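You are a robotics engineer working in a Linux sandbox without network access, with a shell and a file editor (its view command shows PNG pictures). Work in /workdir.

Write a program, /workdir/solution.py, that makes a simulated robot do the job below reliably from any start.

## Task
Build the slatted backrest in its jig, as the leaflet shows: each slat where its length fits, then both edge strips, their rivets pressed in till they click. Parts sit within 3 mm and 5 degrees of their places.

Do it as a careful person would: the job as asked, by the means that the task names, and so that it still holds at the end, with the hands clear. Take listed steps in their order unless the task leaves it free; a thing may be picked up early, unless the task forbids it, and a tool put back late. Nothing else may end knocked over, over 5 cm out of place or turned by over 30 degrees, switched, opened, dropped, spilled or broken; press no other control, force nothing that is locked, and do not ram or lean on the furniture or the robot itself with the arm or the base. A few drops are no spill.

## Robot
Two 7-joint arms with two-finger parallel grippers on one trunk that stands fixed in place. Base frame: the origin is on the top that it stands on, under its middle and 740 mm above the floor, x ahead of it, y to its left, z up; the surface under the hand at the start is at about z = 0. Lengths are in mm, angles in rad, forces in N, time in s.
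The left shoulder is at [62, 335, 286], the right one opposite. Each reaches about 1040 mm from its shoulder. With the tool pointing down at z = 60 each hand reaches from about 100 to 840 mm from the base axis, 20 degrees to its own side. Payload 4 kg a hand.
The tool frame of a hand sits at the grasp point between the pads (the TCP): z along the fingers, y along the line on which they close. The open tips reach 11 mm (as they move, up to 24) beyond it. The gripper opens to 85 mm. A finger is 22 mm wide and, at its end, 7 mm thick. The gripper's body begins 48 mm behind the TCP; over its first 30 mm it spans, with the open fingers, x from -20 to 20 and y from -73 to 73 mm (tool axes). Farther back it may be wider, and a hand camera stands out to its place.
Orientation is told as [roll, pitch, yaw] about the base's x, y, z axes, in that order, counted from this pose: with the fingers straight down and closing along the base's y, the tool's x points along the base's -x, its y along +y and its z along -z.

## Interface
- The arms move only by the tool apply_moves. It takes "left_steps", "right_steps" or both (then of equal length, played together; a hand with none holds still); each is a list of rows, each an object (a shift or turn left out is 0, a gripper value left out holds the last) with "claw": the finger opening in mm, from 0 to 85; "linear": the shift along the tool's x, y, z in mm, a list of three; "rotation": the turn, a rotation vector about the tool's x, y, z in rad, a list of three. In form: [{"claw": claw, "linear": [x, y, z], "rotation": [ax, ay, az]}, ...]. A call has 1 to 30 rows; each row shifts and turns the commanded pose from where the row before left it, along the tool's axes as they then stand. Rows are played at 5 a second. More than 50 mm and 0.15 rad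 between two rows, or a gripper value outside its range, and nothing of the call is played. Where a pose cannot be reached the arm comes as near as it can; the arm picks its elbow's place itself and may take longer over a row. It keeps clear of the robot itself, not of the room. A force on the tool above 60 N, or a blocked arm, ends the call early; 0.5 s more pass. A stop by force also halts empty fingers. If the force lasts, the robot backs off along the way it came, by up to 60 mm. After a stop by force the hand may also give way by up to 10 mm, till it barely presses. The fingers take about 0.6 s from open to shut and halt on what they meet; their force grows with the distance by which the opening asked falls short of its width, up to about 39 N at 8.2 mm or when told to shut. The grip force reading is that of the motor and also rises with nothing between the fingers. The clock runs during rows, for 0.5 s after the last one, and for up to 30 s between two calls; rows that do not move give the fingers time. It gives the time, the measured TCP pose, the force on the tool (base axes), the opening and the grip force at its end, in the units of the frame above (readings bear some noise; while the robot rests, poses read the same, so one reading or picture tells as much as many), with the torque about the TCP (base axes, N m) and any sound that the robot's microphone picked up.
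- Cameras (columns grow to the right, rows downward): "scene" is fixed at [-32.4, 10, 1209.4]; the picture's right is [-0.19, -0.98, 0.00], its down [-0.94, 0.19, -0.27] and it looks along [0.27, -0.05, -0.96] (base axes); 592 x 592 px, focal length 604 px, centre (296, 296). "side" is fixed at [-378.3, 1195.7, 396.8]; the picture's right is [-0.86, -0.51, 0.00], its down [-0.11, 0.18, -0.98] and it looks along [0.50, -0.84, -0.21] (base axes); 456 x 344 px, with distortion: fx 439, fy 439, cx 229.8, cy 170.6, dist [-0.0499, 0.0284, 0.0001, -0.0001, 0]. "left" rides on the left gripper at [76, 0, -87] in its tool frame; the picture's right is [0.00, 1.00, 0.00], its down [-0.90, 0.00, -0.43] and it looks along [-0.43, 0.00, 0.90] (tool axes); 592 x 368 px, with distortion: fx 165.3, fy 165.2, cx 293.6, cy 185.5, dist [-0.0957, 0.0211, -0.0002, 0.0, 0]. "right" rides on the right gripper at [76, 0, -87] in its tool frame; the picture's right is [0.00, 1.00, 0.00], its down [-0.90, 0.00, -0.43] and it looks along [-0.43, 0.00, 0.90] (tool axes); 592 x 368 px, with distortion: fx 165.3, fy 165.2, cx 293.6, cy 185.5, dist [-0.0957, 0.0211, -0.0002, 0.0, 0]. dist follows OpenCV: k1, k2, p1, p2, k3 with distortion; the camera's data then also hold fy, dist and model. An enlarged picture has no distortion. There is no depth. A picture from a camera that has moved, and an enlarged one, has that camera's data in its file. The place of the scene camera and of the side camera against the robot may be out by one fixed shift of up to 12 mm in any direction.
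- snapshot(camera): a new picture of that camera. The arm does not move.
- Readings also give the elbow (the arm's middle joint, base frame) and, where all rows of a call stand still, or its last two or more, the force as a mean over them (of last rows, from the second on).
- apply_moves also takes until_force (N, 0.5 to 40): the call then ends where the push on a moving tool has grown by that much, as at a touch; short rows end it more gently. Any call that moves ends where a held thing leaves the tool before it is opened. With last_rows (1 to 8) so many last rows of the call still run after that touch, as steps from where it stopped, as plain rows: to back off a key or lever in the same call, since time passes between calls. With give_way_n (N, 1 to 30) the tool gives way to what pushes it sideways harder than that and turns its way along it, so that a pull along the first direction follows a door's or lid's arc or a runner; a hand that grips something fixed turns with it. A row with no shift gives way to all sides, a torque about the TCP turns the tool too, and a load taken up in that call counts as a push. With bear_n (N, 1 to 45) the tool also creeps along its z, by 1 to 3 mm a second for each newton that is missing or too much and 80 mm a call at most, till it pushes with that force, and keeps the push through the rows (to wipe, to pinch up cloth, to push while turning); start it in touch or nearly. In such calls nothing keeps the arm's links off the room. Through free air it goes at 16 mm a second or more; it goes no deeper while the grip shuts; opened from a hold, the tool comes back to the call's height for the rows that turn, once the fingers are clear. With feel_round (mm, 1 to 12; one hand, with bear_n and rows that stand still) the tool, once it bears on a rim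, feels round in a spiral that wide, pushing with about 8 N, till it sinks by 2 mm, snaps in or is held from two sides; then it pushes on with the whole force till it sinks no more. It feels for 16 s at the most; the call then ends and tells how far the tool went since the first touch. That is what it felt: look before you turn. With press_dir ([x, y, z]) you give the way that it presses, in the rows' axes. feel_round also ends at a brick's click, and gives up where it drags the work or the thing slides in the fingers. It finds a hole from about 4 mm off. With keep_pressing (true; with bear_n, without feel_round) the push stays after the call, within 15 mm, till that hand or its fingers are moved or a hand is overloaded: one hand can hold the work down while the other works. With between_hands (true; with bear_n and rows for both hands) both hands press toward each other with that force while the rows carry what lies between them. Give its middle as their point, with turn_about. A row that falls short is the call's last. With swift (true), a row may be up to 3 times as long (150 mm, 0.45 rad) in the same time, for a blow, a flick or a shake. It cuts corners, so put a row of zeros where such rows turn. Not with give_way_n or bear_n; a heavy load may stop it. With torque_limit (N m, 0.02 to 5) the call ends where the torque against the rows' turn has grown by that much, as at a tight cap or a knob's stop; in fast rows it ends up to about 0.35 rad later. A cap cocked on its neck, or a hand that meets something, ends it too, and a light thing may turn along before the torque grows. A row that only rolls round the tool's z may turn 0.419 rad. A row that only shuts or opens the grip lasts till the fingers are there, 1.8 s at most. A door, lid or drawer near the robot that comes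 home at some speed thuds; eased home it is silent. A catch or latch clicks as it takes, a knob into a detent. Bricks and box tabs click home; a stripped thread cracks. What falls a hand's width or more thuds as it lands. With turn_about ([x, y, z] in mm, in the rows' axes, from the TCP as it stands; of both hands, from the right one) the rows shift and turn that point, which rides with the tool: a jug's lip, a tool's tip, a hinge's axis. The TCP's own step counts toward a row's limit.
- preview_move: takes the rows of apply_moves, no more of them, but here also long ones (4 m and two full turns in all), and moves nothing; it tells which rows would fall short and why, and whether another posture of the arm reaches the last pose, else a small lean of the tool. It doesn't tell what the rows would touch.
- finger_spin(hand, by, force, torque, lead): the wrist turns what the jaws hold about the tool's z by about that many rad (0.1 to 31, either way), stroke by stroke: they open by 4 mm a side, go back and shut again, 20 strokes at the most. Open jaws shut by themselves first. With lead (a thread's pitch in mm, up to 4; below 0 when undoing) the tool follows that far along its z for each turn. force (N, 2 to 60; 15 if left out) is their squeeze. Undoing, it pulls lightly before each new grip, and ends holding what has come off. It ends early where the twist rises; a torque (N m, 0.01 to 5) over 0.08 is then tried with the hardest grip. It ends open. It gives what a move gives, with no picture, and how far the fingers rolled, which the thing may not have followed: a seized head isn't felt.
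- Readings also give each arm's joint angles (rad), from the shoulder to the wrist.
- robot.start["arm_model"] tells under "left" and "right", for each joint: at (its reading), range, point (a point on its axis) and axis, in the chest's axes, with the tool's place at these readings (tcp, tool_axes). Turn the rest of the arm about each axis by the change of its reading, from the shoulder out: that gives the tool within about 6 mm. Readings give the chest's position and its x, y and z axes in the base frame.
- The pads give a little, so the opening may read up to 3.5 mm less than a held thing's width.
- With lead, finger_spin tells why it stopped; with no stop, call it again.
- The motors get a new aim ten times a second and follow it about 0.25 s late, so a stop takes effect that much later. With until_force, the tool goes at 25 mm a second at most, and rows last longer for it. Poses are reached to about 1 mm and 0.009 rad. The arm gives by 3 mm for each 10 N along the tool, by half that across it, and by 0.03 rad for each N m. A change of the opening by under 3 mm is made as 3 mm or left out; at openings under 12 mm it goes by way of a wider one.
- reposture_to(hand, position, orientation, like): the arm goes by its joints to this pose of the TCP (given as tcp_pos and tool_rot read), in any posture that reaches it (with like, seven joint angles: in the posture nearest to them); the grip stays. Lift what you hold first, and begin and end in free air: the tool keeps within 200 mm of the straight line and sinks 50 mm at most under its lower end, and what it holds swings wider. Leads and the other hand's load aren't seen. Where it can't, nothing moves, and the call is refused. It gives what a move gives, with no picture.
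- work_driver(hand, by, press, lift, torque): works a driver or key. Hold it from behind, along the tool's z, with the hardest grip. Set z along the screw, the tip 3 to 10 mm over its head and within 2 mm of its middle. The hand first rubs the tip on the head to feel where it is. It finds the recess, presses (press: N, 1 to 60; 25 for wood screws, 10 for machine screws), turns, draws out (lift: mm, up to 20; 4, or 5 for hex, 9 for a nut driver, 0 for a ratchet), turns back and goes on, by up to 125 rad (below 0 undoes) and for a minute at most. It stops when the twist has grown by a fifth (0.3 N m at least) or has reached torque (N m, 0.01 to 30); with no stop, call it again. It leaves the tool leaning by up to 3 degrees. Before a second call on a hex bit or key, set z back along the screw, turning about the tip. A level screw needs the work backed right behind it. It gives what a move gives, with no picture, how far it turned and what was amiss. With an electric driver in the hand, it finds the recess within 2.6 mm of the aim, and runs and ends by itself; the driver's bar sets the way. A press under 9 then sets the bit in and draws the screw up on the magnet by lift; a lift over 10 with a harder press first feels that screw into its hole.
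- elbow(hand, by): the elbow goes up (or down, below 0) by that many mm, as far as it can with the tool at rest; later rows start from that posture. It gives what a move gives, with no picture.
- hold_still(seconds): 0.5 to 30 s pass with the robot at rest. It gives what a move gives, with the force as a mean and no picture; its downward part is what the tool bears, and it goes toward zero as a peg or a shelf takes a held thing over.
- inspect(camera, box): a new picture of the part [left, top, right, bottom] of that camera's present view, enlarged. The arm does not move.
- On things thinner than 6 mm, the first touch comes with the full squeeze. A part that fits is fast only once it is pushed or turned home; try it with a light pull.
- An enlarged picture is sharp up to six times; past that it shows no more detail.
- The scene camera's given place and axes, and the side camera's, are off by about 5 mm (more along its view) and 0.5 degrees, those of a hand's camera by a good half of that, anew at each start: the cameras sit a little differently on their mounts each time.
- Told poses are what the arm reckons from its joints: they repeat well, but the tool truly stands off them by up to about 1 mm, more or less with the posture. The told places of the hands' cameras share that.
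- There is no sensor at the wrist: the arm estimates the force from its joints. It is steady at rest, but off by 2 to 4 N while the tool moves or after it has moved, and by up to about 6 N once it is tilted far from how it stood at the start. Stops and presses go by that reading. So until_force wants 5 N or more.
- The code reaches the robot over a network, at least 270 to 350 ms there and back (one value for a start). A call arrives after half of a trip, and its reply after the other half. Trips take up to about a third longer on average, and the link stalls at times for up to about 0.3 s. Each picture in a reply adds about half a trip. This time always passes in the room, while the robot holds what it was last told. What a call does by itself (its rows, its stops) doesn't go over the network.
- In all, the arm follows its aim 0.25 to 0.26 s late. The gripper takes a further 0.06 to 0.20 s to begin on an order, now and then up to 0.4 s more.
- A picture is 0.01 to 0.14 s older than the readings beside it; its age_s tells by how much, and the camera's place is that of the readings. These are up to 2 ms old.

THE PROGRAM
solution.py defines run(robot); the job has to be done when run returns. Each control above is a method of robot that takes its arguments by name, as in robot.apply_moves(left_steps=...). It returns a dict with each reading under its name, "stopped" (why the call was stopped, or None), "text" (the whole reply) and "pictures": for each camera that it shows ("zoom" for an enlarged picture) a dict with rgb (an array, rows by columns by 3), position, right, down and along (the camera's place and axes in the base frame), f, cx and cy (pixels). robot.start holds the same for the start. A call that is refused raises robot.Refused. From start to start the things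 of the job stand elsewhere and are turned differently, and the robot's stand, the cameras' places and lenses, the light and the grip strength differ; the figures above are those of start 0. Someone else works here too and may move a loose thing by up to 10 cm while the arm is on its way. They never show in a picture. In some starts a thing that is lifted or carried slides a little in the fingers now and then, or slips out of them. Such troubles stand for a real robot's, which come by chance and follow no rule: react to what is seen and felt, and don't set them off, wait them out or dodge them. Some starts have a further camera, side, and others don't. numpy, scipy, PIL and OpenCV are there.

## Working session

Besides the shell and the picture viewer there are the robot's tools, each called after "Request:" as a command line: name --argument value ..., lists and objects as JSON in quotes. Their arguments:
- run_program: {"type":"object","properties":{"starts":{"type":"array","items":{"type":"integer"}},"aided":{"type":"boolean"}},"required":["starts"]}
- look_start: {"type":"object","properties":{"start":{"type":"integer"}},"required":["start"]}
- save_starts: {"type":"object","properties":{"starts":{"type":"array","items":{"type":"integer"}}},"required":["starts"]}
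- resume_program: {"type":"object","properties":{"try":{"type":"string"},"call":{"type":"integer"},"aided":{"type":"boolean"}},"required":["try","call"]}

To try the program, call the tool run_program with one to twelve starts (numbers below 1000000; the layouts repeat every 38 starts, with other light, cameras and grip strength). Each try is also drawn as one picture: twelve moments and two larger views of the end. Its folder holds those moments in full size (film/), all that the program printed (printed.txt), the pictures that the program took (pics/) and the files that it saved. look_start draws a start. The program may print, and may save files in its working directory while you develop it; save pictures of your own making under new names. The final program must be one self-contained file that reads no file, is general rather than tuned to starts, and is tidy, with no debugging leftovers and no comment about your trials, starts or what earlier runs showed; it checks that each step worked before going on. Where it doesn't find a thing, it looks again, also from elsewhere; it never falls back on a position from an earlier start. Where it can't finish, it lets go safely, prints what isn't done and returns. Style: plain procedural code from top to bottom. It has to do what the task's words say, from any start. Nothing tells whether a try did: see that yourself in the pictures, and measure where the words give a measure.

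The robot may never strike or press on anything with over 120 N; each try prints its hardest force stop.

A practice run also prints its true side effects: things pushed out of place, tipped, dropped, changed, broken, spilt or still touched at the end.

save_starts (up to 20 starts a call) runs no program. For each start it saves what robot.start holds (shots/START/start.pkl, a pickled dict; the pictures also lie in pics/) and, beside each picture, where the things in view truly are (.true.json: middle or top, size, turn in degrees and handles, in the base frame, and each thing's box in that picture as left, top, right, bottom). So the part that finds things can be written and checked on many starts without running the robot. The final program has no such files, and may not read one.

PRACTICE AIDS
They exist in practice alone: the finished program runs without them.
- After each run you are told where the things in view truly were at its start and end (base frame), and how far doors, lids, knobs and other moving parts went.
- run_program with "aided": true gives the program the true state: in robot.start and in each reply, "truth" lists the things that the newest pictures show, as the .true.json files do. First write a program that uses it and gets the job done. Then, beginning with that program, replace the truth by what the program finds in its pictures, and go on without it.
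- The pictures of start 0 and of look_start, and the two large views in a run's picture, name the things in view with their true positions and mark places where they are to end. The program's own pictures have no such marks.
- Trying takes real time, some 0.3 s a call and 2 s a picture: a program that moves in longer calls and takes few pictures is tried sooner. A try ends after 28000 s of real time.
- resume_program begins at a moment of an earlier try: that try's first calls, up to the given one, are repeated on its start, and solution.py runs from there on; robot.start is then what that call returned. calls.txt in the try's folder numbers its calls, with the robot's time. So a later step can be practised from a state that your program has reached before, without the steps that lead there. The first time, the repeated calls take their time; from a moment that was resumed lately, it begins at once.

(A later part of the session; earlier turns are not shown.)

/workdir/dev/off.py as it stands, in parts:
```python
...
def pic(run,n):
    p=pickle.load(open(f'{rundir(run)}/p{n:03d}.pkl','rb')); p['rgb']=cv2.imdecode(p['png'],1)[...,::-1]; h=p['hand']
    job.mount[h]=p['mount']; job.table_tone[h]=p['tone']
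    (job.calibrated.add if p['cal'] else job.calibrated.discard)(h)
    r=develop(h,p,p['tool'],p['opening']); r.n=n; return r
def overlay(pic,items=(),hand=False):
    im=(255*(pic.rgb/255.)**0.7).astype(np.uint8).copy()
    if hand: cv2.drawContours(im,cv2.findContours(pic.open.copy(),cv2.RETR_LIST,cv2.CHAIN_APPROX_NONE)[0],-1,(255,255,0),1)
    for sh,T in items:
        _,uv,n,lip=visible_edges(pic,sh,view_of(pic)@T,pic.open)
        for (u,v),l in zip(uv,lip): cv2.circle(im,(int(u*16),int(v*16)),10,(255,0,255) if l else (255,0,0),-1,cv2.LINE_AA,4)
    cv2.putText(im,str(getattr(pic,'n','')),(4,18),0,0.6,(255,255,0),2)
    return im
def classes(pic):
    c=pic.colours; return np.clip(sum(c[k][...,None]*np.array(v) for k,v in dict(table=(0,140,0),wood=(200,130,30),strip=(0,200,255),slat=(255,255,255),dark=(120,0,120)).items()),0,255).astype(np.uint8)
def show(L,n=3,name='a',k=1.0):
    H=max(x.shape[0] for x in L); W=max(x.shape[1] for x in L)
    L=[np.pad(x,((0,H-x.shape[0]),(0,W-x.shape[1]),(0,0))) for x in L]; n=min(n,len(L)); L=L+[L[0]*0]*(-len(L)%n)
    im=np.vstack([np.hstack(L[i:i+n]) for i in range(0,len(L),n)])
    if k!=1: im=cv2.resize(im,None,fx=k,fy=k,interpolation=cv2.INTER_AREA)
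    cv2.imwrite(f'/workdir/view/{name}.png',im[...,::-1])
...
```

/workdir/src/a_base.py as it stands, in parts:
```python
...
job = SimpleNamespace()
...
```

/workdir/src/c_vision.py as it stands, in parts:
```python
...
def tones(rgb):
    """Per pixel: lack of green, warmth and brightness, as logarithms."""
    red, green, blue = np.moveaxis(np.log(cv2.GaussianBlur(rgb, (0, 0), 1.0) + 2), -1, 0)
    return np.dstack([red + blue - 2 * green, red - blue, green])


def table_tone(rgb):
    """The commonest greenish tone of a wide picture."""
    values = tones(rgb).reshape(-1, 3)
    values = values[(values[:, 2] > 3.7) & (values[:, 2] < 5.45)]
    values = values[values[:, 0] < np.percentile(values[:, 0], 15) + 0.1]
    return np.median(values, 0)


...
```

```bash
cd /workdir; cat dev/hooks.py dev/off.py dev/l.sh dev/g.py dev/build.py dev/ed.py; ls; ls dev; ls runs 2>/dev/null | tail -20
```

```text
# ---- development hooks (not part of the final program)
import pickle as _pk, time as _time
np.set_printoptions(precision=2, suppress=True, linewidth=190)
_log = open('log.txt', 'a'); _n = [0]
def log(*a):
    print(*a, file=_log, flush=True)
def desc(T): return np.r_[T[:3, 3], np.degrees(Rotation.from_matrix(T[:3, :3]).as_euler('ZYX'))]
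_develop = develop
def develop(hand, shot, tool, opening):
    p = _develop(hand, shot, tool, opening); p.n = _n[0]; _n[0] += 1
    ok, jpg = cv2.imencode('.png', shot['rgb'][..., ::-1])
    _pk.dump(dict({k: v for k, v in shot.items() if k != 'rgb'}, png=jpg, hand=hand, tool=tool, opening=opening, mount=job.mount[hand],
                  tone=job.table_tone[hand], cal=hand in job.calibrated), open(f'p{p.n:03d}.pkl', 'wb'))
    return p
_note = note
def note(reply):
    _note(reply); job.now = reply.get('time_s', getattr(job, 'now', 0))
    extra = [l for l in reply.get('text', '').split('\n') if l and not l.startswith(('stops so far', 'left_', 'right_', 'chest', 'time', 'right joints', 'left joints', 'zoom'))]
    if extra and 'zoom' not in reply.get('pictures', {}): log('   reply', job.now, extra)
    return reply
def _wrap(name, after=None):
    f = globals()[name]
    def g(*a, **k):
        t = _time.process_time()
        try: r = f(*a, **k)
        except Setback as e:
            log('!!', name, 'Setback:', e, 'pic', _n[0], 't', job.now); raise
        if after: after(r, _time.process_time() - t, *a, **k)
        return r
    globals()[name] = g
def _name(sh): return 'rivet' if sh is RIVET else 'strip' if sh is STRIP else 'frame' if sh is FRAME else f'slat{[s is sh for s in SLATS].index(True)}'
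def _parts(r, t, *a, **k):
    for x in job.loose: log('  part', _name(x.shape), desc(x.pose), round(getattr(x, 'share', -1), 2), round(getattr(x, 'ends', -1), 2))
    _save()
def _save():
    cv2.imwrite('room.png', np.clip(np.maximum(height_map(0), 0)[::2, ::2] ** 0.5 * 12, 0, 255).astype(np.uint8))
    _pk.dump(dict(table=job.table, stands=job.stands, frame=job.frame, mount=job.mount, tone=job.table_tone, camera=job.camera, calibrated=job.calibrated,
                  loose=[(_name(x.shape), x.pose) for x in job.loose], placed=[(_name(x.shape), x.pose) for x in job.placed],
                  lens={h: {k: v for k, v in job.robot.start['pictures'][h].items()} for h in HANDS}), open(f'state{_n[0]:03d}.pkl', 'wb'))
_wrap('find_parts', _parts)
_wrap('find_frame', lambda r, t, *a: log('frame', None if r is None else desc(r), round(t, 1)))
_wrap('calibrate', lambda r, t, h: log('calibrated', h, desc(job.mount[h]), 'frame', desc(job.frame)))
_wrap('look', lambda r, t, *a, **k: log(' look', r.hand, 'pic', r.n, desc(r.tool), job.arm[r.hand].joints, 'cpu', round(t, 1), 't', job.now))
_wrap('plan', lambda r, t, h, *a: (r is None or len(r) > 1 or t > 1) and log('  plan', h, r and [desc(x[0]).round() for x in r], round(t, 1)))
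_wrap('travel')
def _fmt(o): return None if o is None else f"{o.hand} cost {o.cost:.1f}/{o.total:.1f} {desc(o.tool)} open {getattr(o,'opening',0):.0f}"
_locate = locate
def locate(pictures, shape, guess, spread, reach, hidden_by=()):
    r = _locate(pictures, shape, guess, spread, reach, hidden_by)
    _fits.append(([p.n for p in pictures], _name(shape), guess, r.pose, r.share, r.ends))
    if getattr(job, 'verbose', 0) and shape is not FRAME: log('    fit', _name(shape), 'pics', [p.n for p in pictures], desc(r.pose), 'moved', desc(inv(guess) @ r.pose), f'{r.share:.2f}/{r.ends:.2f}')
    return r
_fits = []
def _verbose(name, level):
    f = globals()[name]
    def g(*a, **k):
        old, job.verbose = getattr(job, 'verbose', 0), level
        try: return f(*a, **k)
        finally: job.verbose = old
    globals()[name] = g
for _f in ('review', 'look_again', 'sight_bar', 'sight_rivet', 'insert_rivet'): _verbose(_f, 1)
_wrap('examine', lambda r, t, x: log('examined', _name(r.shape), desc(r.pose), f'{r.share:.2f}/{r.ends:.2f}', 'cpu', round(t, 1)))
_wrap('take', lambda r, t, x, g: log('took', _name(x.shape), _fmt(g), 'width', job.arm[g.hand].opening, job.arm[g.hand].squeeze, 't', job.now))
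_wrap('set_down', lambda r, t, h: log('set down', _fmt(job.attempt), desc(job.loose[-1].pose), 'cpu', round(t, 1), 't', job.now))
_wrap('misfit', lambda r, t, sh, a, b: log('   misfit', np.array(r), desc(inv(b) @ a)))
_wrap('touch', lambda r, t, h, d: log('   touch', r, job.arm[h].tool[:3, 3], job.arm[h].force))
_wrap('press_rivet', lambda r, t, s: log('pressed', s.name, _fmt(job.attempt), 't', job.now))
_wrap('review', lambda r, t, s: log('reviewed', [x.name for x in s if not is_filled(x)]))
_wrap('sight_frame', lambda r, t, *a: log('   frame', desc(r), round(t, 1)))
_press = press_rivet
def press_rivet(seat):
    log('== press', seat.name, 'pic', _n[0], 'call', _calls[0], 't', job.now); _snap()
    try: _press(seat)
    except Setback as e:
        log('!!!!', seat.name, e); _events.append(f'press {seat.name}: {e}')
        if sum(e.startswith('press') for e in _events) > 5: raise _Abort()
        raise
_fill = fill_seat
def fill_seat(seat):
    if sum(e.startswith(seat.name) for e in _events) >= 7 or _calls[0] > 1300: raise _Abort()
    log('==', seat.name, 'pic', _n[0], 'call', _calls[0], 't', job.now); _snap()
    try: _fill(seat)
    except Setback as e:
        log('!!!!', seat.name, e, 'pic', _n[0], 't', job.now); _events.append(f'{seat.name}: {e}'); raise
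_events = []; _calls = [0]
class _Abort(Exception): pass
def _snap():
    _save(); _pk.dump(_fits, open('fits.pkl', 'wb'))
    d = {k: v for k, v in vars(job).items() if k not in ('robot', 'room', 'room_for_links', 'attempt', 'loose', 'placed', 'setbacks')}
    d.update(loose=[dict(vars(x), shape=_name(x.shape)) for x in job.loose], placed=[x.name for x in job.placed],
             setbacks=[SimpleNamespace(hand=x.hand, tool=x.tool) for x in job.setbacks], lens=job.robot.start['pictures'], n=_n[0])
    _pk.dump(d, open(f'job{_calls[0]:04d}.pkl', 'wb'))
class _Count:
    def __init__(s, r): s.__dict__['r'] = r
    def __getattr__(s, k):
        v = getattr(s.r, k)
        if k in ('start', 'Refused'): return v
        def g(*a, **kw):
            _calls[0] += 1
            try: return v(*a, **kw)
            except s.r.Refused as e: log('   refused', k, str(e)[:200]); raise
        return g
_run = run
def run(robot):
    t = _time.time()
    try: _run(_Count(robot))
    except _Abort: print('ABORTED')
    finally:
        _snap(); print('events', '; '.join(e.replace('the part ', '').replace(' out of the fingers', '')[:40] for e in _events), 'clicks', job.clicks, round(_time.time() - t), 's real', round(_time.process_time()), 'cpu')
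import pickle,sys,glob
for f in sorted(glob.glob('/workdir/src/?_*.py')): exec(compile(open(f).read(),f,'exec'))
np.set_printoptions(precision=2,suppress=True,linewidth=170)
job.mount={h:np.eye(4) for h in HANDS}; job.table_tone={}; job.calibrated=set()
def rundir(run): return (glob.glob(f'/workdir/runs/{run}')+glob.glob(f'/workdir/runs/{run}*'))[0]
def pic(run,n):
    p=pickle.load(open(f'{rundir(run)}/p{n:03d}.pkl','rb')); p['rgb']=cv2.imdecode(p['png'],1)[...,::-1]; h=p['hand']
    job.mount[h]=p['mount']; job.table_tone[h]=p['tone']
    (job.calibrated.add if p['cal'] else job.calibrated.discard)(h)
    r=develop(h,p,p['tool'],p['opening']); r.n=n; return r
def overlay(pic,items=(),hand=False):
    im=(255*(pic.rgb/255.)**0.7).astype(np.uint8).copy()
    if hand: cv2.drawContours(im,cv2.findContours(pic.open.copy(),cv2.RETR_LIST,cv2.CHAIN_APPROX_NONE)[0],-1,(255,255,0),1)
    for sh,T in items:
        _,uv,n,lip=visible_edges(pic,sh,view_of(pic)@T,pic.open)
        for (u,v),l in zip(uv,lip): cv2.circle(im,(int(u*16),int(v*16)),10,(255,0,255) if l else (255,0,0),-1,cv2.LINE_AA,4)
    cv2.putText(im,str(getattr(pic,'n','')),(4,18),0,0.6,(255,255,0),2)
    return im
def classes(pic):
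    c=pic.colours; return np.clip(sum(c[k][...,None]*np.array(v) for k,v in dict(table=(0,140,0),wood=(200,130,30),strip=(0,200,255),slat=(255,255,255),dark=(120,0,120)).items()),0,255).astype(np.uint8)
def show(L,n=3,name='a',k=1.0):
    H=max(x.shape[0] for x in L); W=max(x.shape[1] for x in L)
    L=[np.pad(x,((0,H-x.shape[0]),(0,W-x.shape[1]),(0,0))) for x in L]; n=min(n,len(L)); L=L+[L[0]*0]*(-len(L)%n)
    im=np.vstack([np.hstack(L[i:i+n]) for i in range(0,len(L),n)])
    if k!=1: im=cv2.resize(im,None,fx=k,fy=k,interpolation=cv2.INTER_AREA)
    cv2.imwrite(f'/workdir/view/{name}.png',im[...,::-1])
def desc(T): return np.r_[T[:3,3],np.degrees(Rotation.from_matrix(T[:3,:3]).as_euler('ZYX'))]
import re,json
def shape_named(n): return RIVET if n=='rivet' else STRIP if n=='strip' else SLATS[int(n[4])]
def name_of(sh): return 'rivet' if sh is RIVET else 'strip' if sh is STRIP else f'slat{[s is sh for s in SLATS].index(True)}'
def state(run,n=None):
    fs=sorted(glob.glob(rundir(run)+'/state*.pkl')); fs=[f for f in fs if n is None or int(f[-7:-4])<=n]
    d=pickle.load(open(fs[-1],'rb'))
    vars(job).update(table=d['table'],stands=d['stands'],frame=d['frame'],mount=d['mount'],table_tone=d['tone'],camera=d['camera'],calibrated=set(d['calibrated']),
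        loose=[SimpleNamespace(shape=shape_named(a),pose=b) for a,b in d['loose']],placed=[SimpleNamespace(shape=shape_named(a),pose=b) for a,b in d['placed']],setbacks=[],missed_at=None,parking=False)
    map_room([]); return d
def pics(run,ns,keep=True):
    m,c=dict(job.mount),set(job.calibrated); P=[pic(run,n) for n in ns]
    if keep: job.mount,job.calibrated=m,c
    return P
def survey_ns(run):
    t=open(rundir(run)+'/log.txt').read(); t=t[:t.index('  part')]; return [int(x) for x in re.findall(r'pic (\d+)',t)]
def truth(s):
    T={}
    for f in sorted(glob.glob(f'/workdir/shots/{s%38}/pics/*.true.json')):
        for t in json.load(open(f))['things']:
            if 'centre' in t: T[(t['name'],tuple(np.round(t['centre'])))]=t
    return list(T.values())
def load(run,call=None):
    fs=sorted(glob.glob(rundir(run)+'/job*.pkl')); fs=[f for f in fs if call is None or int(f[-8:-4])<=call]
    d=pickle.load(open(fs[-1],'rb')); vars(job).update(d); job.calibrated=set(d['calibrated']); job.attempt=None
    job.loose=[SimpleNamespace(**dict(x,shape=shape_named(x['shape']))) for x in d['loose']]
    seats=sum(list_seats(),[]); job.placed=[s for s in seats if s.name in d['placed']]; map_room([]); job.seats=seats
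    return d
#!/bin/bash
# l.sh RUN FROM_PATTERN N : compact log
awk -v p="$2" '$0 ~ p {f=1} f' /workdir/runs/$1/log.txt | grep -v "${4:-^ look\|changed by as much\|^   frame}" | sed 's/moved \[[^]]*\]//; s/array//g; s/  */ /g' | cut -c1-170 | head -${3:-40}
exec(open('/workdir/dev/off.py').read())
# python dev/g.py RUN:pics ... : best logged fit of each shape on the pictures
L=[]
for arg in sys.argv[1:]:
    run,rest=arg.split(':'); F=pickle.load(open(rundir(run)+'/fits.pkl','rb'))
    for a in rest.split(','):
        for n in range(int(a.split('-')[0]),int(a.split('-')[-1])+1):
            best={}
            for ps,name,g,T,sh,e in F:
                k=name[:4]
                if n in ps and (k not in best or sh+0.3*e>=best[k][0]): best[k]=(sh+0.3*e,name,T,sh,e)
            print(run,n,[(b[1],desc(b[2]).round(1).tolist(),round(b[3],2),round(b[4],2)) for b in best.values() if b[1]!='frame'])
            L.append(overlay(pic(run,n),[(FRAME if b[1]=='frame' else shape_named(b[1]),b[2]) for b in best.values()]))
show(L,2 if len(L)<=4 else 3,k=1 if len(L)<=6 else 0.85)
import sys,glob
parts=sorted(glob.glob('/workdir/src/?_*.py'))
text='\n\n'.join(open(f).read() for f in parts)
for f in sys.argv[1:]: text+='\n\n'+open(f'/workdir/dev/{f}.py').read()
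compile(text,'solution.py','exec'); open('/workdir/solution.py','w').write(text); print(len(text.split('\n')),'lines')
import glob
def sub(old, new):
    hits=[f for f in sorted(glob.glob('/workdir/src/?_*.py')) if old in open(f).read()]
    assert len(hits)==1 and open(hits[0]).read().count(old)==1, (hits, old)
    t=open(hits[0]).read(); open(hits[0],'w').write(t.replace(old,new))
def redef(name, text):
    import re
    for f in sorted(glob.glob('/workdir/src/?_*.py')):
        t=open(f).read(); m=re.search(r'^def '+name+r'\(.*?(?=\n\n\n\S|\Z)',t,re.S|re.M)
        if m:
            new=t[:m.start()]+text.strip('\n')+t[m.end():]
            new=re.sub(r'\n{4,}','\n\n\n',new).rstrip('\n')+'\n'; open(f,'w').write(new); return
    raise KeyError(name)
dev
pics
runs
shots
solution.py
src
start0
view
build.py
col.py
core0.py
ed.py
f.py
g.py
geo1.pkl
geo1.py
geo2.py
geo3.py
hooks.py
kin0.py
l.sh
layout.py
lib0.py
lib1.py
mont.py
off.py
t1.py
t2.py
t3.py
t4.py
t5.py
t6.py
t7.py
t8.py
t9.py
truth.py
v.py
vis0.py
x1.py
x2.py
x3.py
018_start1
018_start13
018_start14
018_start2
018_start3
018_start35
019_start0
019_start2
020_start0
021_start0
021_start14
021_start2
022_start0
022_start1
022_start13
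022_start14
022_start16
022_start2
022_start27
022_start9
```

```bash
cd /workdir; python dev/g.py 022_start2:106-111; dev/l.sh 022_start2 '== strip 2' 40
```

```text
022_start2 106 [('strip', [352.6, 434.4, -0.3, 8.7, 0.1, 0.2], np.float64(0.78), np.float64(0.0))]
022_start2 107 [('strip', [352.6, 434.4, -0.3, 8.7, 0.1, 0.2], np.float64(0.78), np.float64(0.0))]
022_start2 108 [('strip', [352.1, 434.4, 0.2, 8.6, 0.4, 0.6], np.float64(0.74), np.float64(1.0))]
022_start2 109 [('strip', [352.1, 434.4, 0.2, 8.6, 0.4, 0.6], np.float64(0.74), np.float64(1.0))]
022_start2 110 [('strip', [352.6, 434.5, -0.1, 8.6, 0.4, 0.1], np.float64(0.32), np.float64(0.0))]
022_start2 111 [('strip', [352.6, 434.5, -0.1, 8.6, 0.4, 0.1], np.float64(0.32), np.float64(0.0))]
== strip 2 pic 106 call 309 t 506.5
 misfit [365.58 -23.69] [-59.5 321.77 -23.69 17.94 0. 0. ]
 plan left [([464., 453., 322., 9., 0., 180.]), ([464., 453., 62., 9., 0., 180.])] 0.7
 fit strip pics [106, 107] [352.59 434.38 -0.34 8.74 0.14 0.15] 0.78/0.00
!! take Setback: the part does not lie where it was seen pic 108 t 516.8
!!!! strip 2 the part does not lie where it was seen pic 108 t 516.8
== strip 2 pic 108 call 314 t 516.8
 plan left [([470., 420., 90., 4., 0., 180.]), ([299., 382., 313., 45., 0., 180.])] 0.1
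 part strip [352.12 434.38 0.3 8.57 0. 0. ] 0.74 1.0
 part rivet [232.95 689.82 6.95 6.63 0. 0. ] 0.45 0.0
 part rivet [245.93 713.16 6.95 87.4 0. 0. ] 0.44 0.0
 part rivet [227.37 733.37 6.95 21.41 0. 0. ] 0.44 0.0
 part rivet [173.08 -17.36 6.95 157.76 0. 0. ] 0.5 0.0
 part rivet [119.9 -80.19 6.95 11.57 0. 0. ] 0.5 0.0
 part rivet [ 313.58 -220.32 6.95 179.01 0. 0. ] 0.48 0.0
 part rivet [ 155.16 -208.08 6.95 152.09 0. 0. ] 0.5 0.0
 misfit [363.75 -23.69] [-60.18 319.88 -23.69 17.9 0. 0. ]
 fit strip pics [110, 111] [352.57 434.54 -0.1 8.56 0.43 0.06] 0.32/0.00
!! take Setback: the part does not lie where it was seen pic 112 t 531.7
!!!! strip 2 the part does not lie where it was seen pic 112 t 531.7
== strip 2 pic 112 call 322 t 531.7
 plan left [([389., 416., 340., -39., 0., 180.]), ([282., 463., 313., -23., 0., 180.])] 0.1
 part strip [352.16 435.27 0.3 8.6 0. 0. ] 0.79 1.0
 part rivet [232.95 689.82 6.95 6.63 0. 0. ] 0.45 0.0
 part rivet [245.93 713.16 6.95 87.4 0. 0. ] 0.44 0.0
 part rivet [227.37 733.37 6.95 21.41 0. 0. ] 0.44 0.0
 part rivet [173.08 -17.36 6.95 157.76 0. 0. ] 0.5 0.0
 part rivet [119.9 -80.19 6.95 11.57 0. 0. ] 0.5 0.0
 part rivet [ 313.58 -220.32 6.95 179.01 0. 0. ] 0.48 0.0
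 part rivet [ 155.16 -208.08 6.95 152.09 0. 0. ] 0.5 0.0
 misfit [364.7 -23.69] [-60.28 320.77 -23.69 17.93 0. 0. ]
 plan left [([468., 429., 90., 6., 0., 180.]), ([468., 453., 62., 9., 0., 180.])] 0.1
 fit strip pics [114, 115] [352.24 433.91 -0.3 8.69 0.14 0.13] 0.80/0.00
!! take Setback: the part does not lie where it was seen pic 116 t 548.0
!!!! strip 2 the part does not lie where it was seen pic 116 t 548.0
== strip 2 pic 116 call 331 t 548.0
 plan left [([466., 437., 90., 6., 0., 180.]), ([298., 382., 313., 45., 0., 180.])] 0.1
 part strip [352.1 434.32 0.3 8.56 0. 0. ] 0.71 1.0
 part rivet [232.91 690.06 6.95 8.95 0. 0. ] 0.46 0.0
 part rivet [245.47 711.76 6.95 87.69 0. 0. ] 0.42 0.0
```

View /workdir/view/a.png

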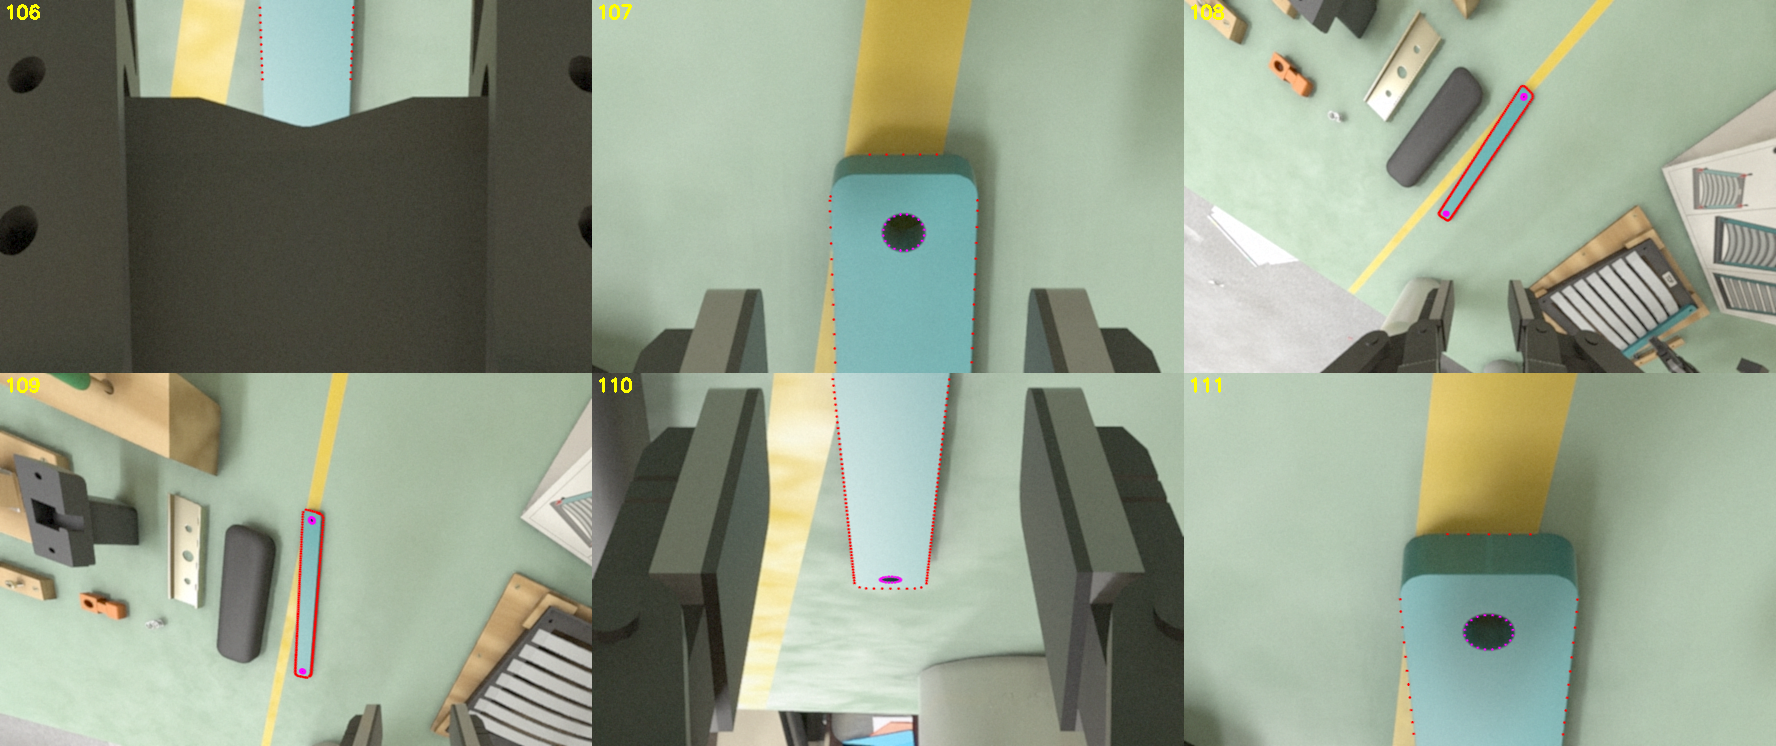

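```bash
cd /workdir; cat > /tmp/a.py <<'E'
exec(open('/workdir/dev/off.py').read())
L=[]
for n in (107,110,111):
    p=pic('022_start2',n); L+=[overlay(p),classes(p)]
    t=tones(p.rgb)-job.table_tone[p.hand]
    print(n,job.table_tone[p.hand])
    for (u,v) in {107:[(310,165),(310,300),(100,200),(310,100)],110:[(300,50),(300,150),(300,190),(380,250),(300,280)],111:[(310,180),(310,300),(100,200)]}[n]: print('  ',(u,v),p.rgb[v,u],t[v,u])
show(L,2)
E
python /tmp/a.py
```

```text
107 [-0.34  0.05  5.08]
   (310, 165) [40. 63. 45.] [-0.38 -0.17 -0.92]
   (310, 300) [ 92. 159. 158.] [-0.2  -0.58 -0.01]
   (100, 200) [148. 172. 145.] [ 0.02 -0.03  0.09]
   (310, 100) [144. 118.  39.] [-0.53  1.22 -0.3 ]
110 [-0.34  0.05  5.08]
   (300, 50) [158. 196. 194.] [ 0.11 -0.25  0.21]
   (300, 150) [170. 210. 205.] [ 0.13 -0.23  0.27]
   (300, 190) [173. 207. 204.] [ 0.15 -0.22  0.27]
   (380, 250) [149. 171. 146.] [ 0.05 -0.03  0.08]
   (300, 280) [187. 209. 184.] [ 0.12 -0.04  0.27]
111 [-0.34  0.05  5.08]
   (310, 180) [36. 59. 45.] [-0.44 -0.27 -0.97]
   (310, 300) [100. 142. 137.] [-0.03 -0.36 -0.11]
   (100, 200) [157. 180. 156.] [ 0.06 -0.04  0.14]
```

View /workdir/view/a.png

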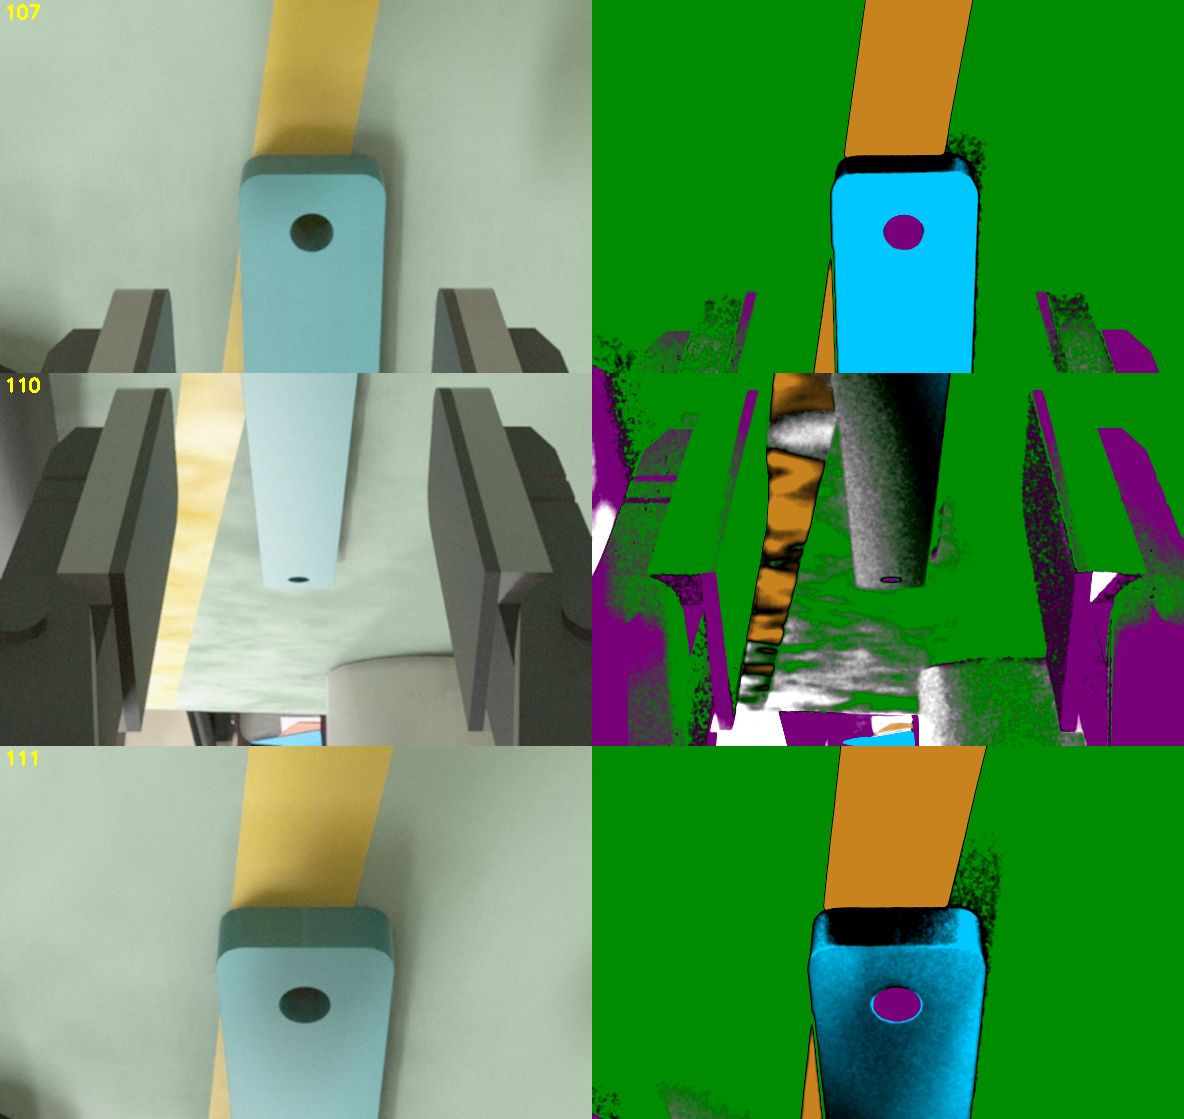

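```bash
cd /workdir; dev/l.sh 022_start16 '== strip 1' 75 '^ look\|changed by as much\|  part'; cat runs/022_start16/printed.txt | tail -5
```

```text
== strip 1 pic 106 call 300 t 493.8
 misfit [318.02 -23.54] [ -82.89 -293.69 -23.54 -6.83 0. 0. ]
 fit strip pics [106, 107] [ 331.22 -444.95 -0.14 2.93 0.22 0.14] 1.00/1.00
took strip right cost 0.2/0.4 [ 343.23 -443.8 26.76 2.94 0. 180. ] open 37 width 23.6 45.8 t 510.8
 fit strip pics [108, 109] [ 363.48 -141.29 37.54 9.53 0.01 0. ] 1.00/1.00
 frame [362.26 -15.66 23.79 0.17 0.01 0.02] 0.0
 misfit [ 1.28 13.79] [ 0.73 -0.76 13.79 -0.31 0. -0.02]
 fit strip pics [110, 111] [ 363. -141.51 30.26 10.09 -0.05 0. ] 0.99/1.00
 frame [362.43 -15.65 23.86 0.16 0. 0.02] 0.0
 misfit [1.42 6.56] [ 0.08 -0.89 6.44 0.26 -0.06 -0.02]
 fit strip pics [112, 113] [ 362.45 -140.61 30.42 10.08 -0.03 0. ] 1.00/1.00
 frame [362.11 -15.77 23.81 0.16 0.01 0.02] 0.0
 misfit [0.72 6.75] [ 0.03 0.16 6.66 0.27 -0.04 -0.03]
 touch True [ 373.7 -137.8 51.8] [ 0.4 -1.2 4.3]
 fit strip pics [114, 115] [ 362.88 -140.28 24.08 10.08 -0.01 -0. ] 0.99/1.00
 frame [362.45 -15.43 23.87 0.14 0. 0.02] 0.0
 misfit [0.74 0.28] [ 0.15 0.13 0.26 0.28 -0.01 -0.02]
 fit strip pics [116, 117] [ 362.34 -140.24 23.45 10.07 0.57 0.29] 0.97/1.00
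 frame [361.96 -15.56 23.8 0.15 0.01 0.02] 0.0
 misfit [0.84 0.88] [ 0.1 0.3 -0.32 0.25 0.56 0.27]
== strip 2 pic 118 call 331 t 530.3
 misfit [322.86 -23.54] [-130.23 277.15 -23.54 166.49 0. 0. ]
 plan left [([277., 482., 340., 35., 0., 180.]), ([321., 377., 220., 10., 0., 180.]), ([293., 398., 63., -23., 9., 180.])] 0.7
 fit strip pics [118, 119] [279.02 403.57 0.01 156.93 -0.23 -0.28] 0.99/1.00
took strip left cost 1.0/1.1 [293.31 398.2 28.14 -23.02 8.59 180. ] open 37 width 23.6 45.2 t 547.8
 plan left [([377., 107., 77., -10., 9., 180.]), ([377., 107., 67., -10., 9., 180.])] 0.1
 fit strip pics [120, 121] [362.03 108.41 39.13 170.55 -0.47 0.23] 0.59/1.00
 fit strip pics [122] [362.1 108.33 39.34 170.56 -0.39 0.23] 0.62/1.00
 fit strip pics [120, 121] [362.03 108.38 39.13 170.57 -0.47 0.23] 0.59/1.00
 frame [361.61 -19.52 23.9 0.18 -0.01 -0. ] 0.9
 misfit [ 3.01 16.26] [-0.32 -3.02 15.24 0.04 -0.48 0.23]
 fit strip pics [123, 124] [361.16 105.28 30.55 170.56 0.06 0.11] 0.58/1.00
 fit strip pics [125] [361.18 105.31 30.72 170.54 0.25 0.11] 0.64/1.00
 fit strip pics [123, 124] [361.16 105.25 30.56 170.58 0.06 0.12] 0.58/1.00
 frame [361.65 -23.42 23.84 0.12 -0. 0. ] 0.7
 misfit [3.92 6.82] [ 0.84 -3.61 6.7 0.1 0.06 0.12]
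 fit strip pics [126, 127] [361.54 102.31 30.39 170.53 0.05 0.12] 0.60/1.00
 fit strip pics [128] [361.47 102.28 30.66 170.53 0.18 0.11] 0.60/1.00
 fit strip pics [126, 127] [361.54 102.32 30.39 170.52 0.06 0.12] 0.59/1.00
 frame [361.73 -26.02 23.85 0.14 -0. -0. ] 0.3
 misfit [3.43 6.66] [ 0.44 -3.3 6.55 0.05 0.05 0.12]
 fit strip pics [129, 130] [361.05 98.56 29.48 170.48 0.59 0.12] 0.53/1.00
 fit strip pics [131] [361.05 98.48 29.45 170.52 0.91 0.12] 0.58/1.00
 fit strip pics [129, 130] [361.05 98.55 29.31 170.48 0.71 0.12] 0.51/1.00
 frame [361.81 -29.92 23.75 0.16 -0.01 -0.01] 1.0
 misfit [3.52 7. ] [ 0.98 -3.36 5.76 -0.02 0.58 0.1 ]
 touch True [376.8 93.9 54.3] [-0.7 -0.5 -0.1]
 fit strip pics [132, 133] [361.78 96.14 26.87 170.53 -0.36 0.17] 0.59/1.00
 fit strip pics [134] [361.72 96.15 26.94 170.52 -0.29 0.17] 0.59/0.71
 fit strip pics [132, 133] [361.78 96.17 26.88 170.52 -0.36 0.17] 0.59/1.00
 frame [361.87 -32.52 23.66 0.2 -0.02 -0.02] 1.0
 misfit [3.66 4.09] [ -0.27 3.67 3.27 -180. -0.38 0.15]
 fit strip pics [135, 136] [362.05 95.38 30.9 170.48 -0.3 0.18] 0.61/1.00
 fit strip pics [137] [361.93 95.35 31.04 170.49 -0.25 0.17] 0.61/1.00
 fit strip pics [135, 136] [362.04 95.37 30.9 170.49 -0.3 0.18] 0.61/1.00
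 frame [361.84 -33.82 24.31 0.3 0.04 0.05] 0.1
 misfit [4.53 7.02] [-0.15 -4.29 6.49 -0.15 -0.25 0.22]
 fit strip pics [138, 139] [361.32 90.68 31.7 170.53 0.16 0.12] 0.60/1.00
 fit strip pics [140] [361.23 90.59 31.74 170.57 0.24 0.12] 0.62/0.83
 fit strip pics [138, 139] [361.32 90.67 31.71 170.53 0.17 0.12] 0.60/1.00
 frame [362.02 -37.72 23.85 0.3 -0. -0. ] 0.8
 misfit [3.63 8.2 ] [ 0.6 -3.35 7.85 -0.11 0.16 0.12]
 fit strip pics [141, 142] [361.31 87.55 31.08 170.56 0.14 0.12] 0.59/1.00
 fit strip pics [143] [361.37 87.47 31.25 170.54 0.23 0.12] 0.61/1.00
 fit strip pics [141, 142] [361.31 87.55 31.08 170.55 0.14 0.12] 0.58/1.00
 frame [361.45 -41.61 24.47 0.24 0.05 0.07] 1.0
 misfit [4.2 6.86] [ 0.32 -4.17 6.44 -0.02 0.2 0.19]
 touch True [375.8 81.4 58.5] [ 0.5 0.8 -0.9]
 fit strip pics [144, 145] [361.05 83.04 30.56 170.44 -0.11 0.18] 0.59/1.00
 fit strip pics [146] [360.97 83.05 30.72 170.47 -0.04 0.18] 0.61/0.71
 fit strip pics [144, 145] [361.05 83.03 30.56 170.44 -0.12 0.18] 0.59/1.00
 frame [362.05 -45.8 24.29 0.24 0.03 0.05] 0.8
 misfit [4.15 6.33] [ -1.09 3.71 6.17 179.86 -0.07 0.22]
 fit strip pics [147, 148] [360.93 83.25 34.68 170.47 -0.16 0.18] 0.57/1.00
 fit strip pics [149] [360.81 83.19 34.75 170.5 -0.09 0.18] 0.62/1.00
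ABORTED
events slat 1: does not lie where it was seen; strip 2: does not go into its seat; strip 2: does not go into its seat; strip 2: does not go into its seat; strip 2: does not lie where it was seen; strip 2: no hand gets a grip on the part; strip 2: does not go into its seat; strip 2: does not lie where it was seen clicks 0 1895 s real 120 cpu
```

```bash
cd /workdir; python dev/g.py 022_start16:120-124,116
```

```text
022_start16 120 [('strip', [362.0, 108.4, 39.1, 170.6, -0.5, 0.2], np.float64(0.59), np.float64(1.0))]
022_start16 121 [('strip', [362.0, 108.4, 39.1, 170.6, -0.5, 0.2], np.float64(0.59), np.float64(1.0))]
022_start16 122 [('strip', [362.1, 108.3, 39.3, 170.6, -0.4, 0.2], np.float64(0.62), np.float64(1.0))]
022_start16 123 [('strip', [361.2, 105.3, 30.6, 170.6, 0.1, 0.1], np.float64(0.58), np.float64(1.0))]
022_start16 124 [('strip', [361.2, 105.3, 30.6, 170.6, 0.1, 0.1], np.float64(0.58), np.float64(1.0))]
022_start16 116 [('strip', [362.3, -140.2, 23.4, 10.1, 0.6, 0.3], np.float64(0.97), np.float64(1.0))]
```

View /workdir/view/a.png

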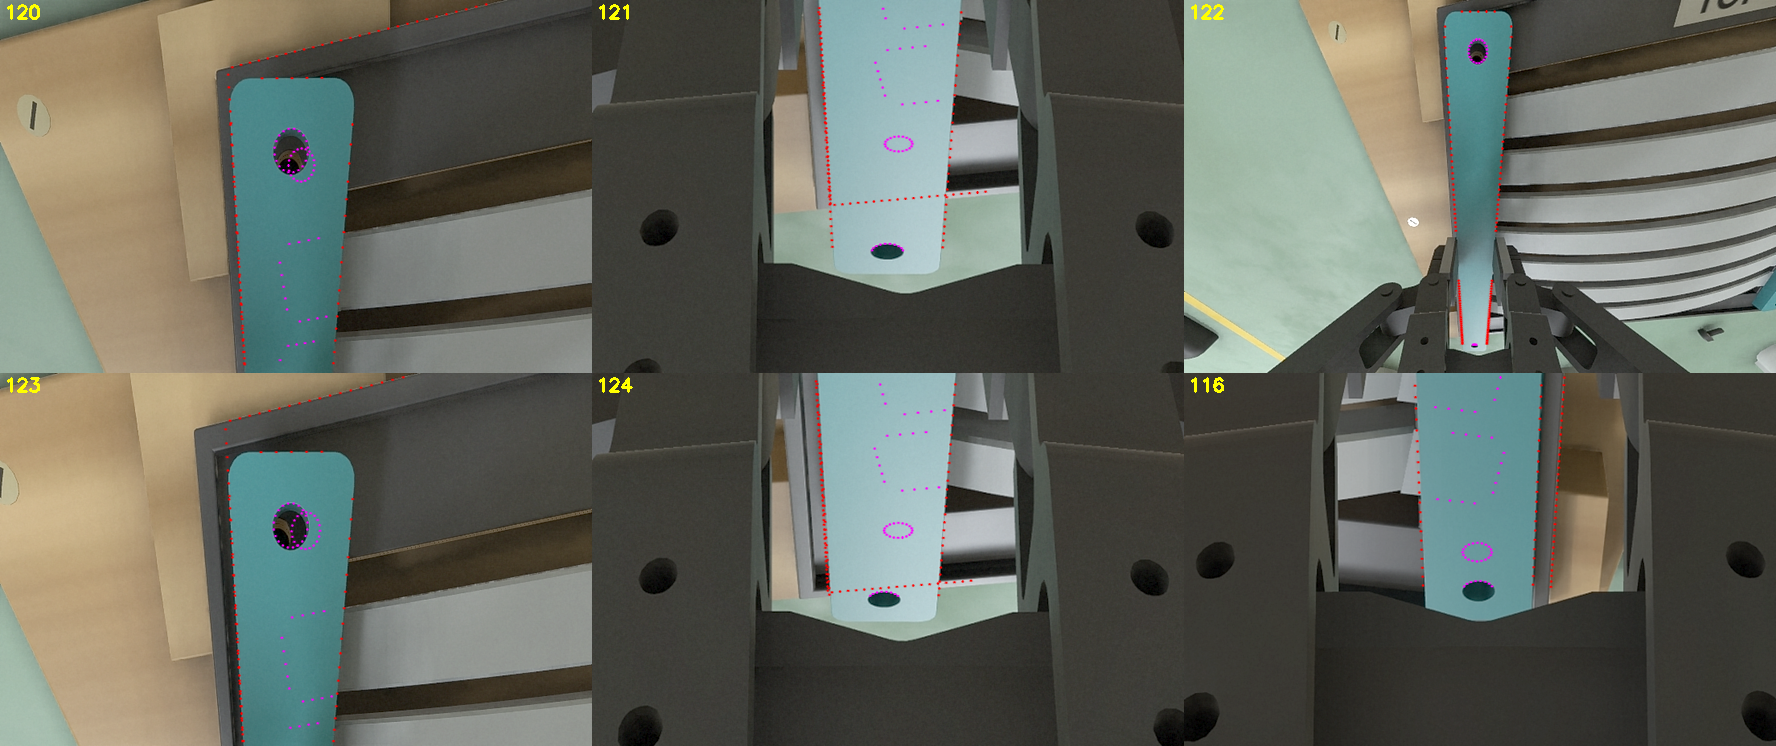

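```bash
cd /workdir; tail -3 runs/022_start9/printed.txt; dev/l.sh 022_start9 '== rivet 1' 400 '^ look\|changed by as much\|  part\|   fit\|  plan.*\[(\|touch\|misfit' | head -90
```

```text
The backrest is not finished (rivet 2: no free route). Not done: rivet 1, rivet 2, rivet 3, rivet 4.
events strip 2: does not lie in its seat; rivet 2: no free route clicks 0 1288 s real 85 cpu
== rivet 1 pic 115 call 316 t 551.3
examined rivet [ 521.89 -251.3 7.92 151.37 -3.58 -0.08] 0.96/1.00 cpu 1.2
took rivet right cost 1.1/1.1 [ 521.06 -250.84 26.71 151.37 0. 180. ] open 26 width 15.0 47.9 t 585.9
 plan right [([ 474., -257., 90., 100., 0., -180.]), ([ 480., -260., 65., -60., 6., 180.])] 0.1
set down right cost 2.8/2.8 [ 480. -260. 25.88 -60. 5.73 180. ] open 0 [ 478.66 -257.74 8.08 -59.69 1.81 0.04] cpu 0.9 t 606.6
== rivet 1 pic 118 call 336 t 606.6
examined rivet [ 479.25 -258.81 7.83 -59.81 -1.56 -0.01] 0.98/1.00 cpu 1.0
 plan left [([430., 132., 130., -28., 0., 180.]), ([ 472., -246., 62., -60., -52., 180.])] 0.1
took rivet left cost 2.0/2.3 [ 471.9 -246.18 24.53 -59.81 -51.56 180. ] open 26 width 14.3 48.2 t 637.9
 plan left [([275., 67., 130., -45., 0., 180.]), ([ 478., -104., 74., 75., 40., -180.])] 0.5
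== rivet 2 pic 125 call 374 t 670.9
examined rivet [ 278.8 -208.98 8.33 54.22 -20.76 2.02] 0.97/1.00 cpu 1.1
took rivet left cost 4.6/4.6 [ 281.19 -205.07 34.44 -80.78 0. 180. ] open 32 width 6.1 45.3 t 694.9
 plan left [([166., 87., 90., -79., 0., 180.]), ([445., 225., 66., -60., -34., 180.])] 0.3
 refused reposture_to it found no way there; nothing moved
 plan left [([445., 225., 76., -60., -34., 180.]), ([445., 225., 66., -60., -34., 180.])] 0.1
 refused reposture_to it found no way there; nothing moved
 plan left [([176., 92., 90., -76., 0., 180.]), ([445., 225., 66., -60., -34., 180.])] 0.1
 refused reposture_to it found no way there; nothing moved
 plan left [([183., 95., 90., -74., 0., 180.]), ([445., 225., 66., -60., -34., 180.])] 0.1
 refused reposture_to it found no way there; nothing moved
 plan left [([187., 98., 90., -72., 0., 180.]), ([445., 225., 66., -60., -34., 180.])] 0.1
 refused reposture_to it found no way there; nothing moved
 plan left [([190., 99., 90., -72., 0., 180.]), ([445., 225., 66., -60., -34., 180.])] 0.1
 refused reposture_to it found no way there; nothing moved
!! travel Setback: no free route pic 128 t 709.0
!! set_down Setback: no free route pic 128 t 709.0
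!!!! rivet 2 no free route pic 128 t 709.0
 refused reposture_to it found no way there; nothing moved
 plan left [([480., 225., 76., -60., -34., 180.]), ([480., 225., 66., -60., -34., 180.])] 0.1
 refused reposture_to it found no way there; nothing moved
 plan left [([193., 101., 90., -71., 0., 180.]), ([480., 225., 66., -60., -34., 180.])] 0.1
 refused reposture_to it found no way there; nothing moved
 plan left [([196., 102., 90., -71., 0., 180.]), ([480., 225., 66., -60., -34., 180.])] 0.1
 refused reposture_to it found no way there; nothing moved
 plan left [([198., 104., 90., -71., 0., 180.]), ([480., 225., 66., -60., -34., 180.])] 0.1
 refused reposture_to it found no way there; nothing moved
 plan left [([200., 105., 90., -71., 0., 180.]), ([480., 225., 66., -60., -34., 180.])] 0.1
 refused reposture_to it found no way there; nothing moved
!! travel Setback: no free route pic 128 t 718.9
!! set_down Setback: no free route pic 128 t 718.9
set down left cost 3.2/3.3 [445. 225. 28.14 -90. -28.65 180. ] open 0 [441.51 209.6 12.38 48.74 0.45 -17.76] cpu 2.5 t 737.6
== rivet 2 pic 128 call 414 t 737.6
examined rivet [ 344.4 -267.57 7.91 1.99 -3.36 -0.11] 0.95/1.00 cpu 1.1
took rivet left cost 2.7/2.7 [ 351.45 -268.83 27.13 -88.01 0. 180. ] open 35 width 24.1 47.3 t 758.3
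 plan left [([458., 197., 90., 0., 0., 180.]), ([375., 225., 66., 0., -0., 180.])] 0.1
set down left cost 3.5/3.5 [375. 225. 26.43 0. -0. 180. ] open 0 [373.74 217.66 7.49 89.98 -3.25 -0.22] cpu 3.4 t 775.1
== rivet 2 pic 131 call 431 t 775.1
examined rivet [375.17 218.4 7.9 90.43 -3.01 -0.02] 0.96/1.00 cpu 1.0
took rivet left cost 1.0/1.0 [375.17 217.85 26.69 90.43 0. 180. ] open 26 width 15.0 48.0 t 798.1
set down left cost 2.5/2.5 [375. 225. 25.94 60. 5.73 180. ] open 0 [373.86 223.68 8.05 60.19 3. 0.09] cpu 0.7 t 809.8
== rivet 2 pic 134 call 449 t 809.8
examined rivet [373.45 222.96 7.91 60.18 -3.29 1.5 ] 0.99/1.00 cpu 1.0
took rivet left cost 1.0/1.0 [373.18 222.49 26.7 60.18 0. 180. ] open 26 width 15.0 47.6 t 832.2
set down left cost 2.5/2.5 [375. 225. 25.92 60. 5.73 180. ] open 0 [374.56 223.41 8.35 60.09 2.5 1.38] cpu 0.7 t 842.5
== rivet 2 pic 137 call 469 t 842.5
examined rivet [373.95 222.53 7.9 60.06 -3.12 1.39] 0.96/1.00 cpu 1.0
took rivet left cost 1.0/1.0 [373.68 222.06 26.7 60.06 0. 180. ] open 26 width 15.0 47.6 t 860.3
set down left cost 2.5/2.5 [375. 225. 25.93 60. 5.73 180. ] open 0 [374.59 223.66 8.24 60.03 2.49 1.27] cpu 0.7 t 870.7
== rivet 2 pic 140 call 485 t 870.7
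examined rivet [373.54 222.96 7.91 59.94 -3.33 0. ] 0.98/1.00 cpu 1.0
took rivet left cost 1.0/1.0 [373.27 222.48 26.71 59.94 0. 180. ] open 26 width 15.0 48.0 t 890.6
set down left cost 2.5/2.5 [375. 225. 25.92 60. 5.73 180. ] open 0 [374.72 223.83 7.55 59.91 2.46 0. ] cpu 0.7 t 901.0
== rivet 2 pic 143 call 503 t 901.0
examined rivet [374.11 222.62 7.91 59.98 -3.21 0. ] 0.98/1.00 cpu 1.0
took rivet left cost 1.0/1.0 [373.83 222.14 26.7 59.98 0. 180. ] open 26 width 15.0 48.1 t 921.9
set down left cost 2.5/2.5 [375. 225. 25.93 60. 5.73 180. ] open 0 [373.77 223.66 7.85 60.04 2.69 -0.23] cpu 0.8 t 932.4
== rivet 2 pic 146 call 522 t 932.4
examined rivet [373.51 223. 7.92 59.74 -3.42 0.05] 0.98/1.00 cpu 1.0
took rivet left cost 1.0/1.0 [373.23 222.52 26.71 59.74 0. 180. ] open 26 width 15.0 47.6 t 950.1
set down left cost 2.5/2.5 [375. 225. 25.92 60. 5.73 180. ] open 0 [374.2 223.77 8.25 59.9 2.31 0.17] cpu 0.7 t 960.3
== rivet 2 pic 149 call 538 t 960.3
examined rivet [373.68 222.82 7.92 59.8 -3.55 1.59] 0.99/1.00 cpu 1.0
took rivet left cost 1.0/1.0 [373.41 222.35 26.71 59.8 0. 180. ] open 26 width 15.0 47.4 t 980.3
set down left cost 2.5/2.5 [375. 225. 25.91 60. 5.73 180. ] open 0 [373.7 224.25 7.35 60.19 2.24 1.71] cpu 0.7 t 990.5
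== rivet 2 pic 152 call 556 t 990.5
examined rivet [373.37 223.63 7.9 60.36 -3.19 1.71] 0.98/1.00 cpu 1.0
took rivet left cost 1.0/1.0 [373.1 223.15 26.7 60.36 0. 180. ] open 26 width 15.0 47.5 t 1007.1
set down left cost 2.5/2.5 [375. 225. 25.93 60. 5.73 180. ] open 0 [374.29 224.4 8.14 60.2 2.31 1.65] cpu 0.7 t 1017.2
== rivet 2 pic 155 call 572 t 1017.2
examined rivet [372.31 224.02 7.91 60.56 -3.28 -0.11] 0.99/1.00 cpu 0.9
took rivet left cost 1.0/1.0 [372.04 223.55 26.7 60.56 0. 180. ] open 26 width 15.0 48.0 t 1035.7
set down left cost 2.5/2.5 [375. 225. 25.93 60. 5.73 180. ] open 0 [374.42 223.8 8.04 60.07 2.33 0. ] cpu 0.7 t 1046.1
== rivet 2 pic 158 call 589 t 1046.1
examined rivet [373.75 223.36 7.91 59.76 -3.3 0. ] 0.97/1.00 cpu 1.0
took rivet left cost 1.0/1.0 [373.47 222.88 26.7 59.76 0. 180. ] open 26 width 15.0 48.2 t 1062.5
set down left cost 2.5/2.5 [375. 225. 25.93 60. 5.73 180. ] open 0 [374.46 223.41 7.65 60.09 2.49 -0.11] cpu 0.7 t 1072.5
== rivet 2 pic 161 call 605 t 1072.5
examined rivet [373.79 222.88 7.92 59.97 -3.55 0.01] 0.98/1.00 cpu 0.9
took rivet left cost 1.0/1.0 [373.52 222.41 26.71 59.97 0. 180. ] open 26 width 15.0 47.5 t 1090.3
```

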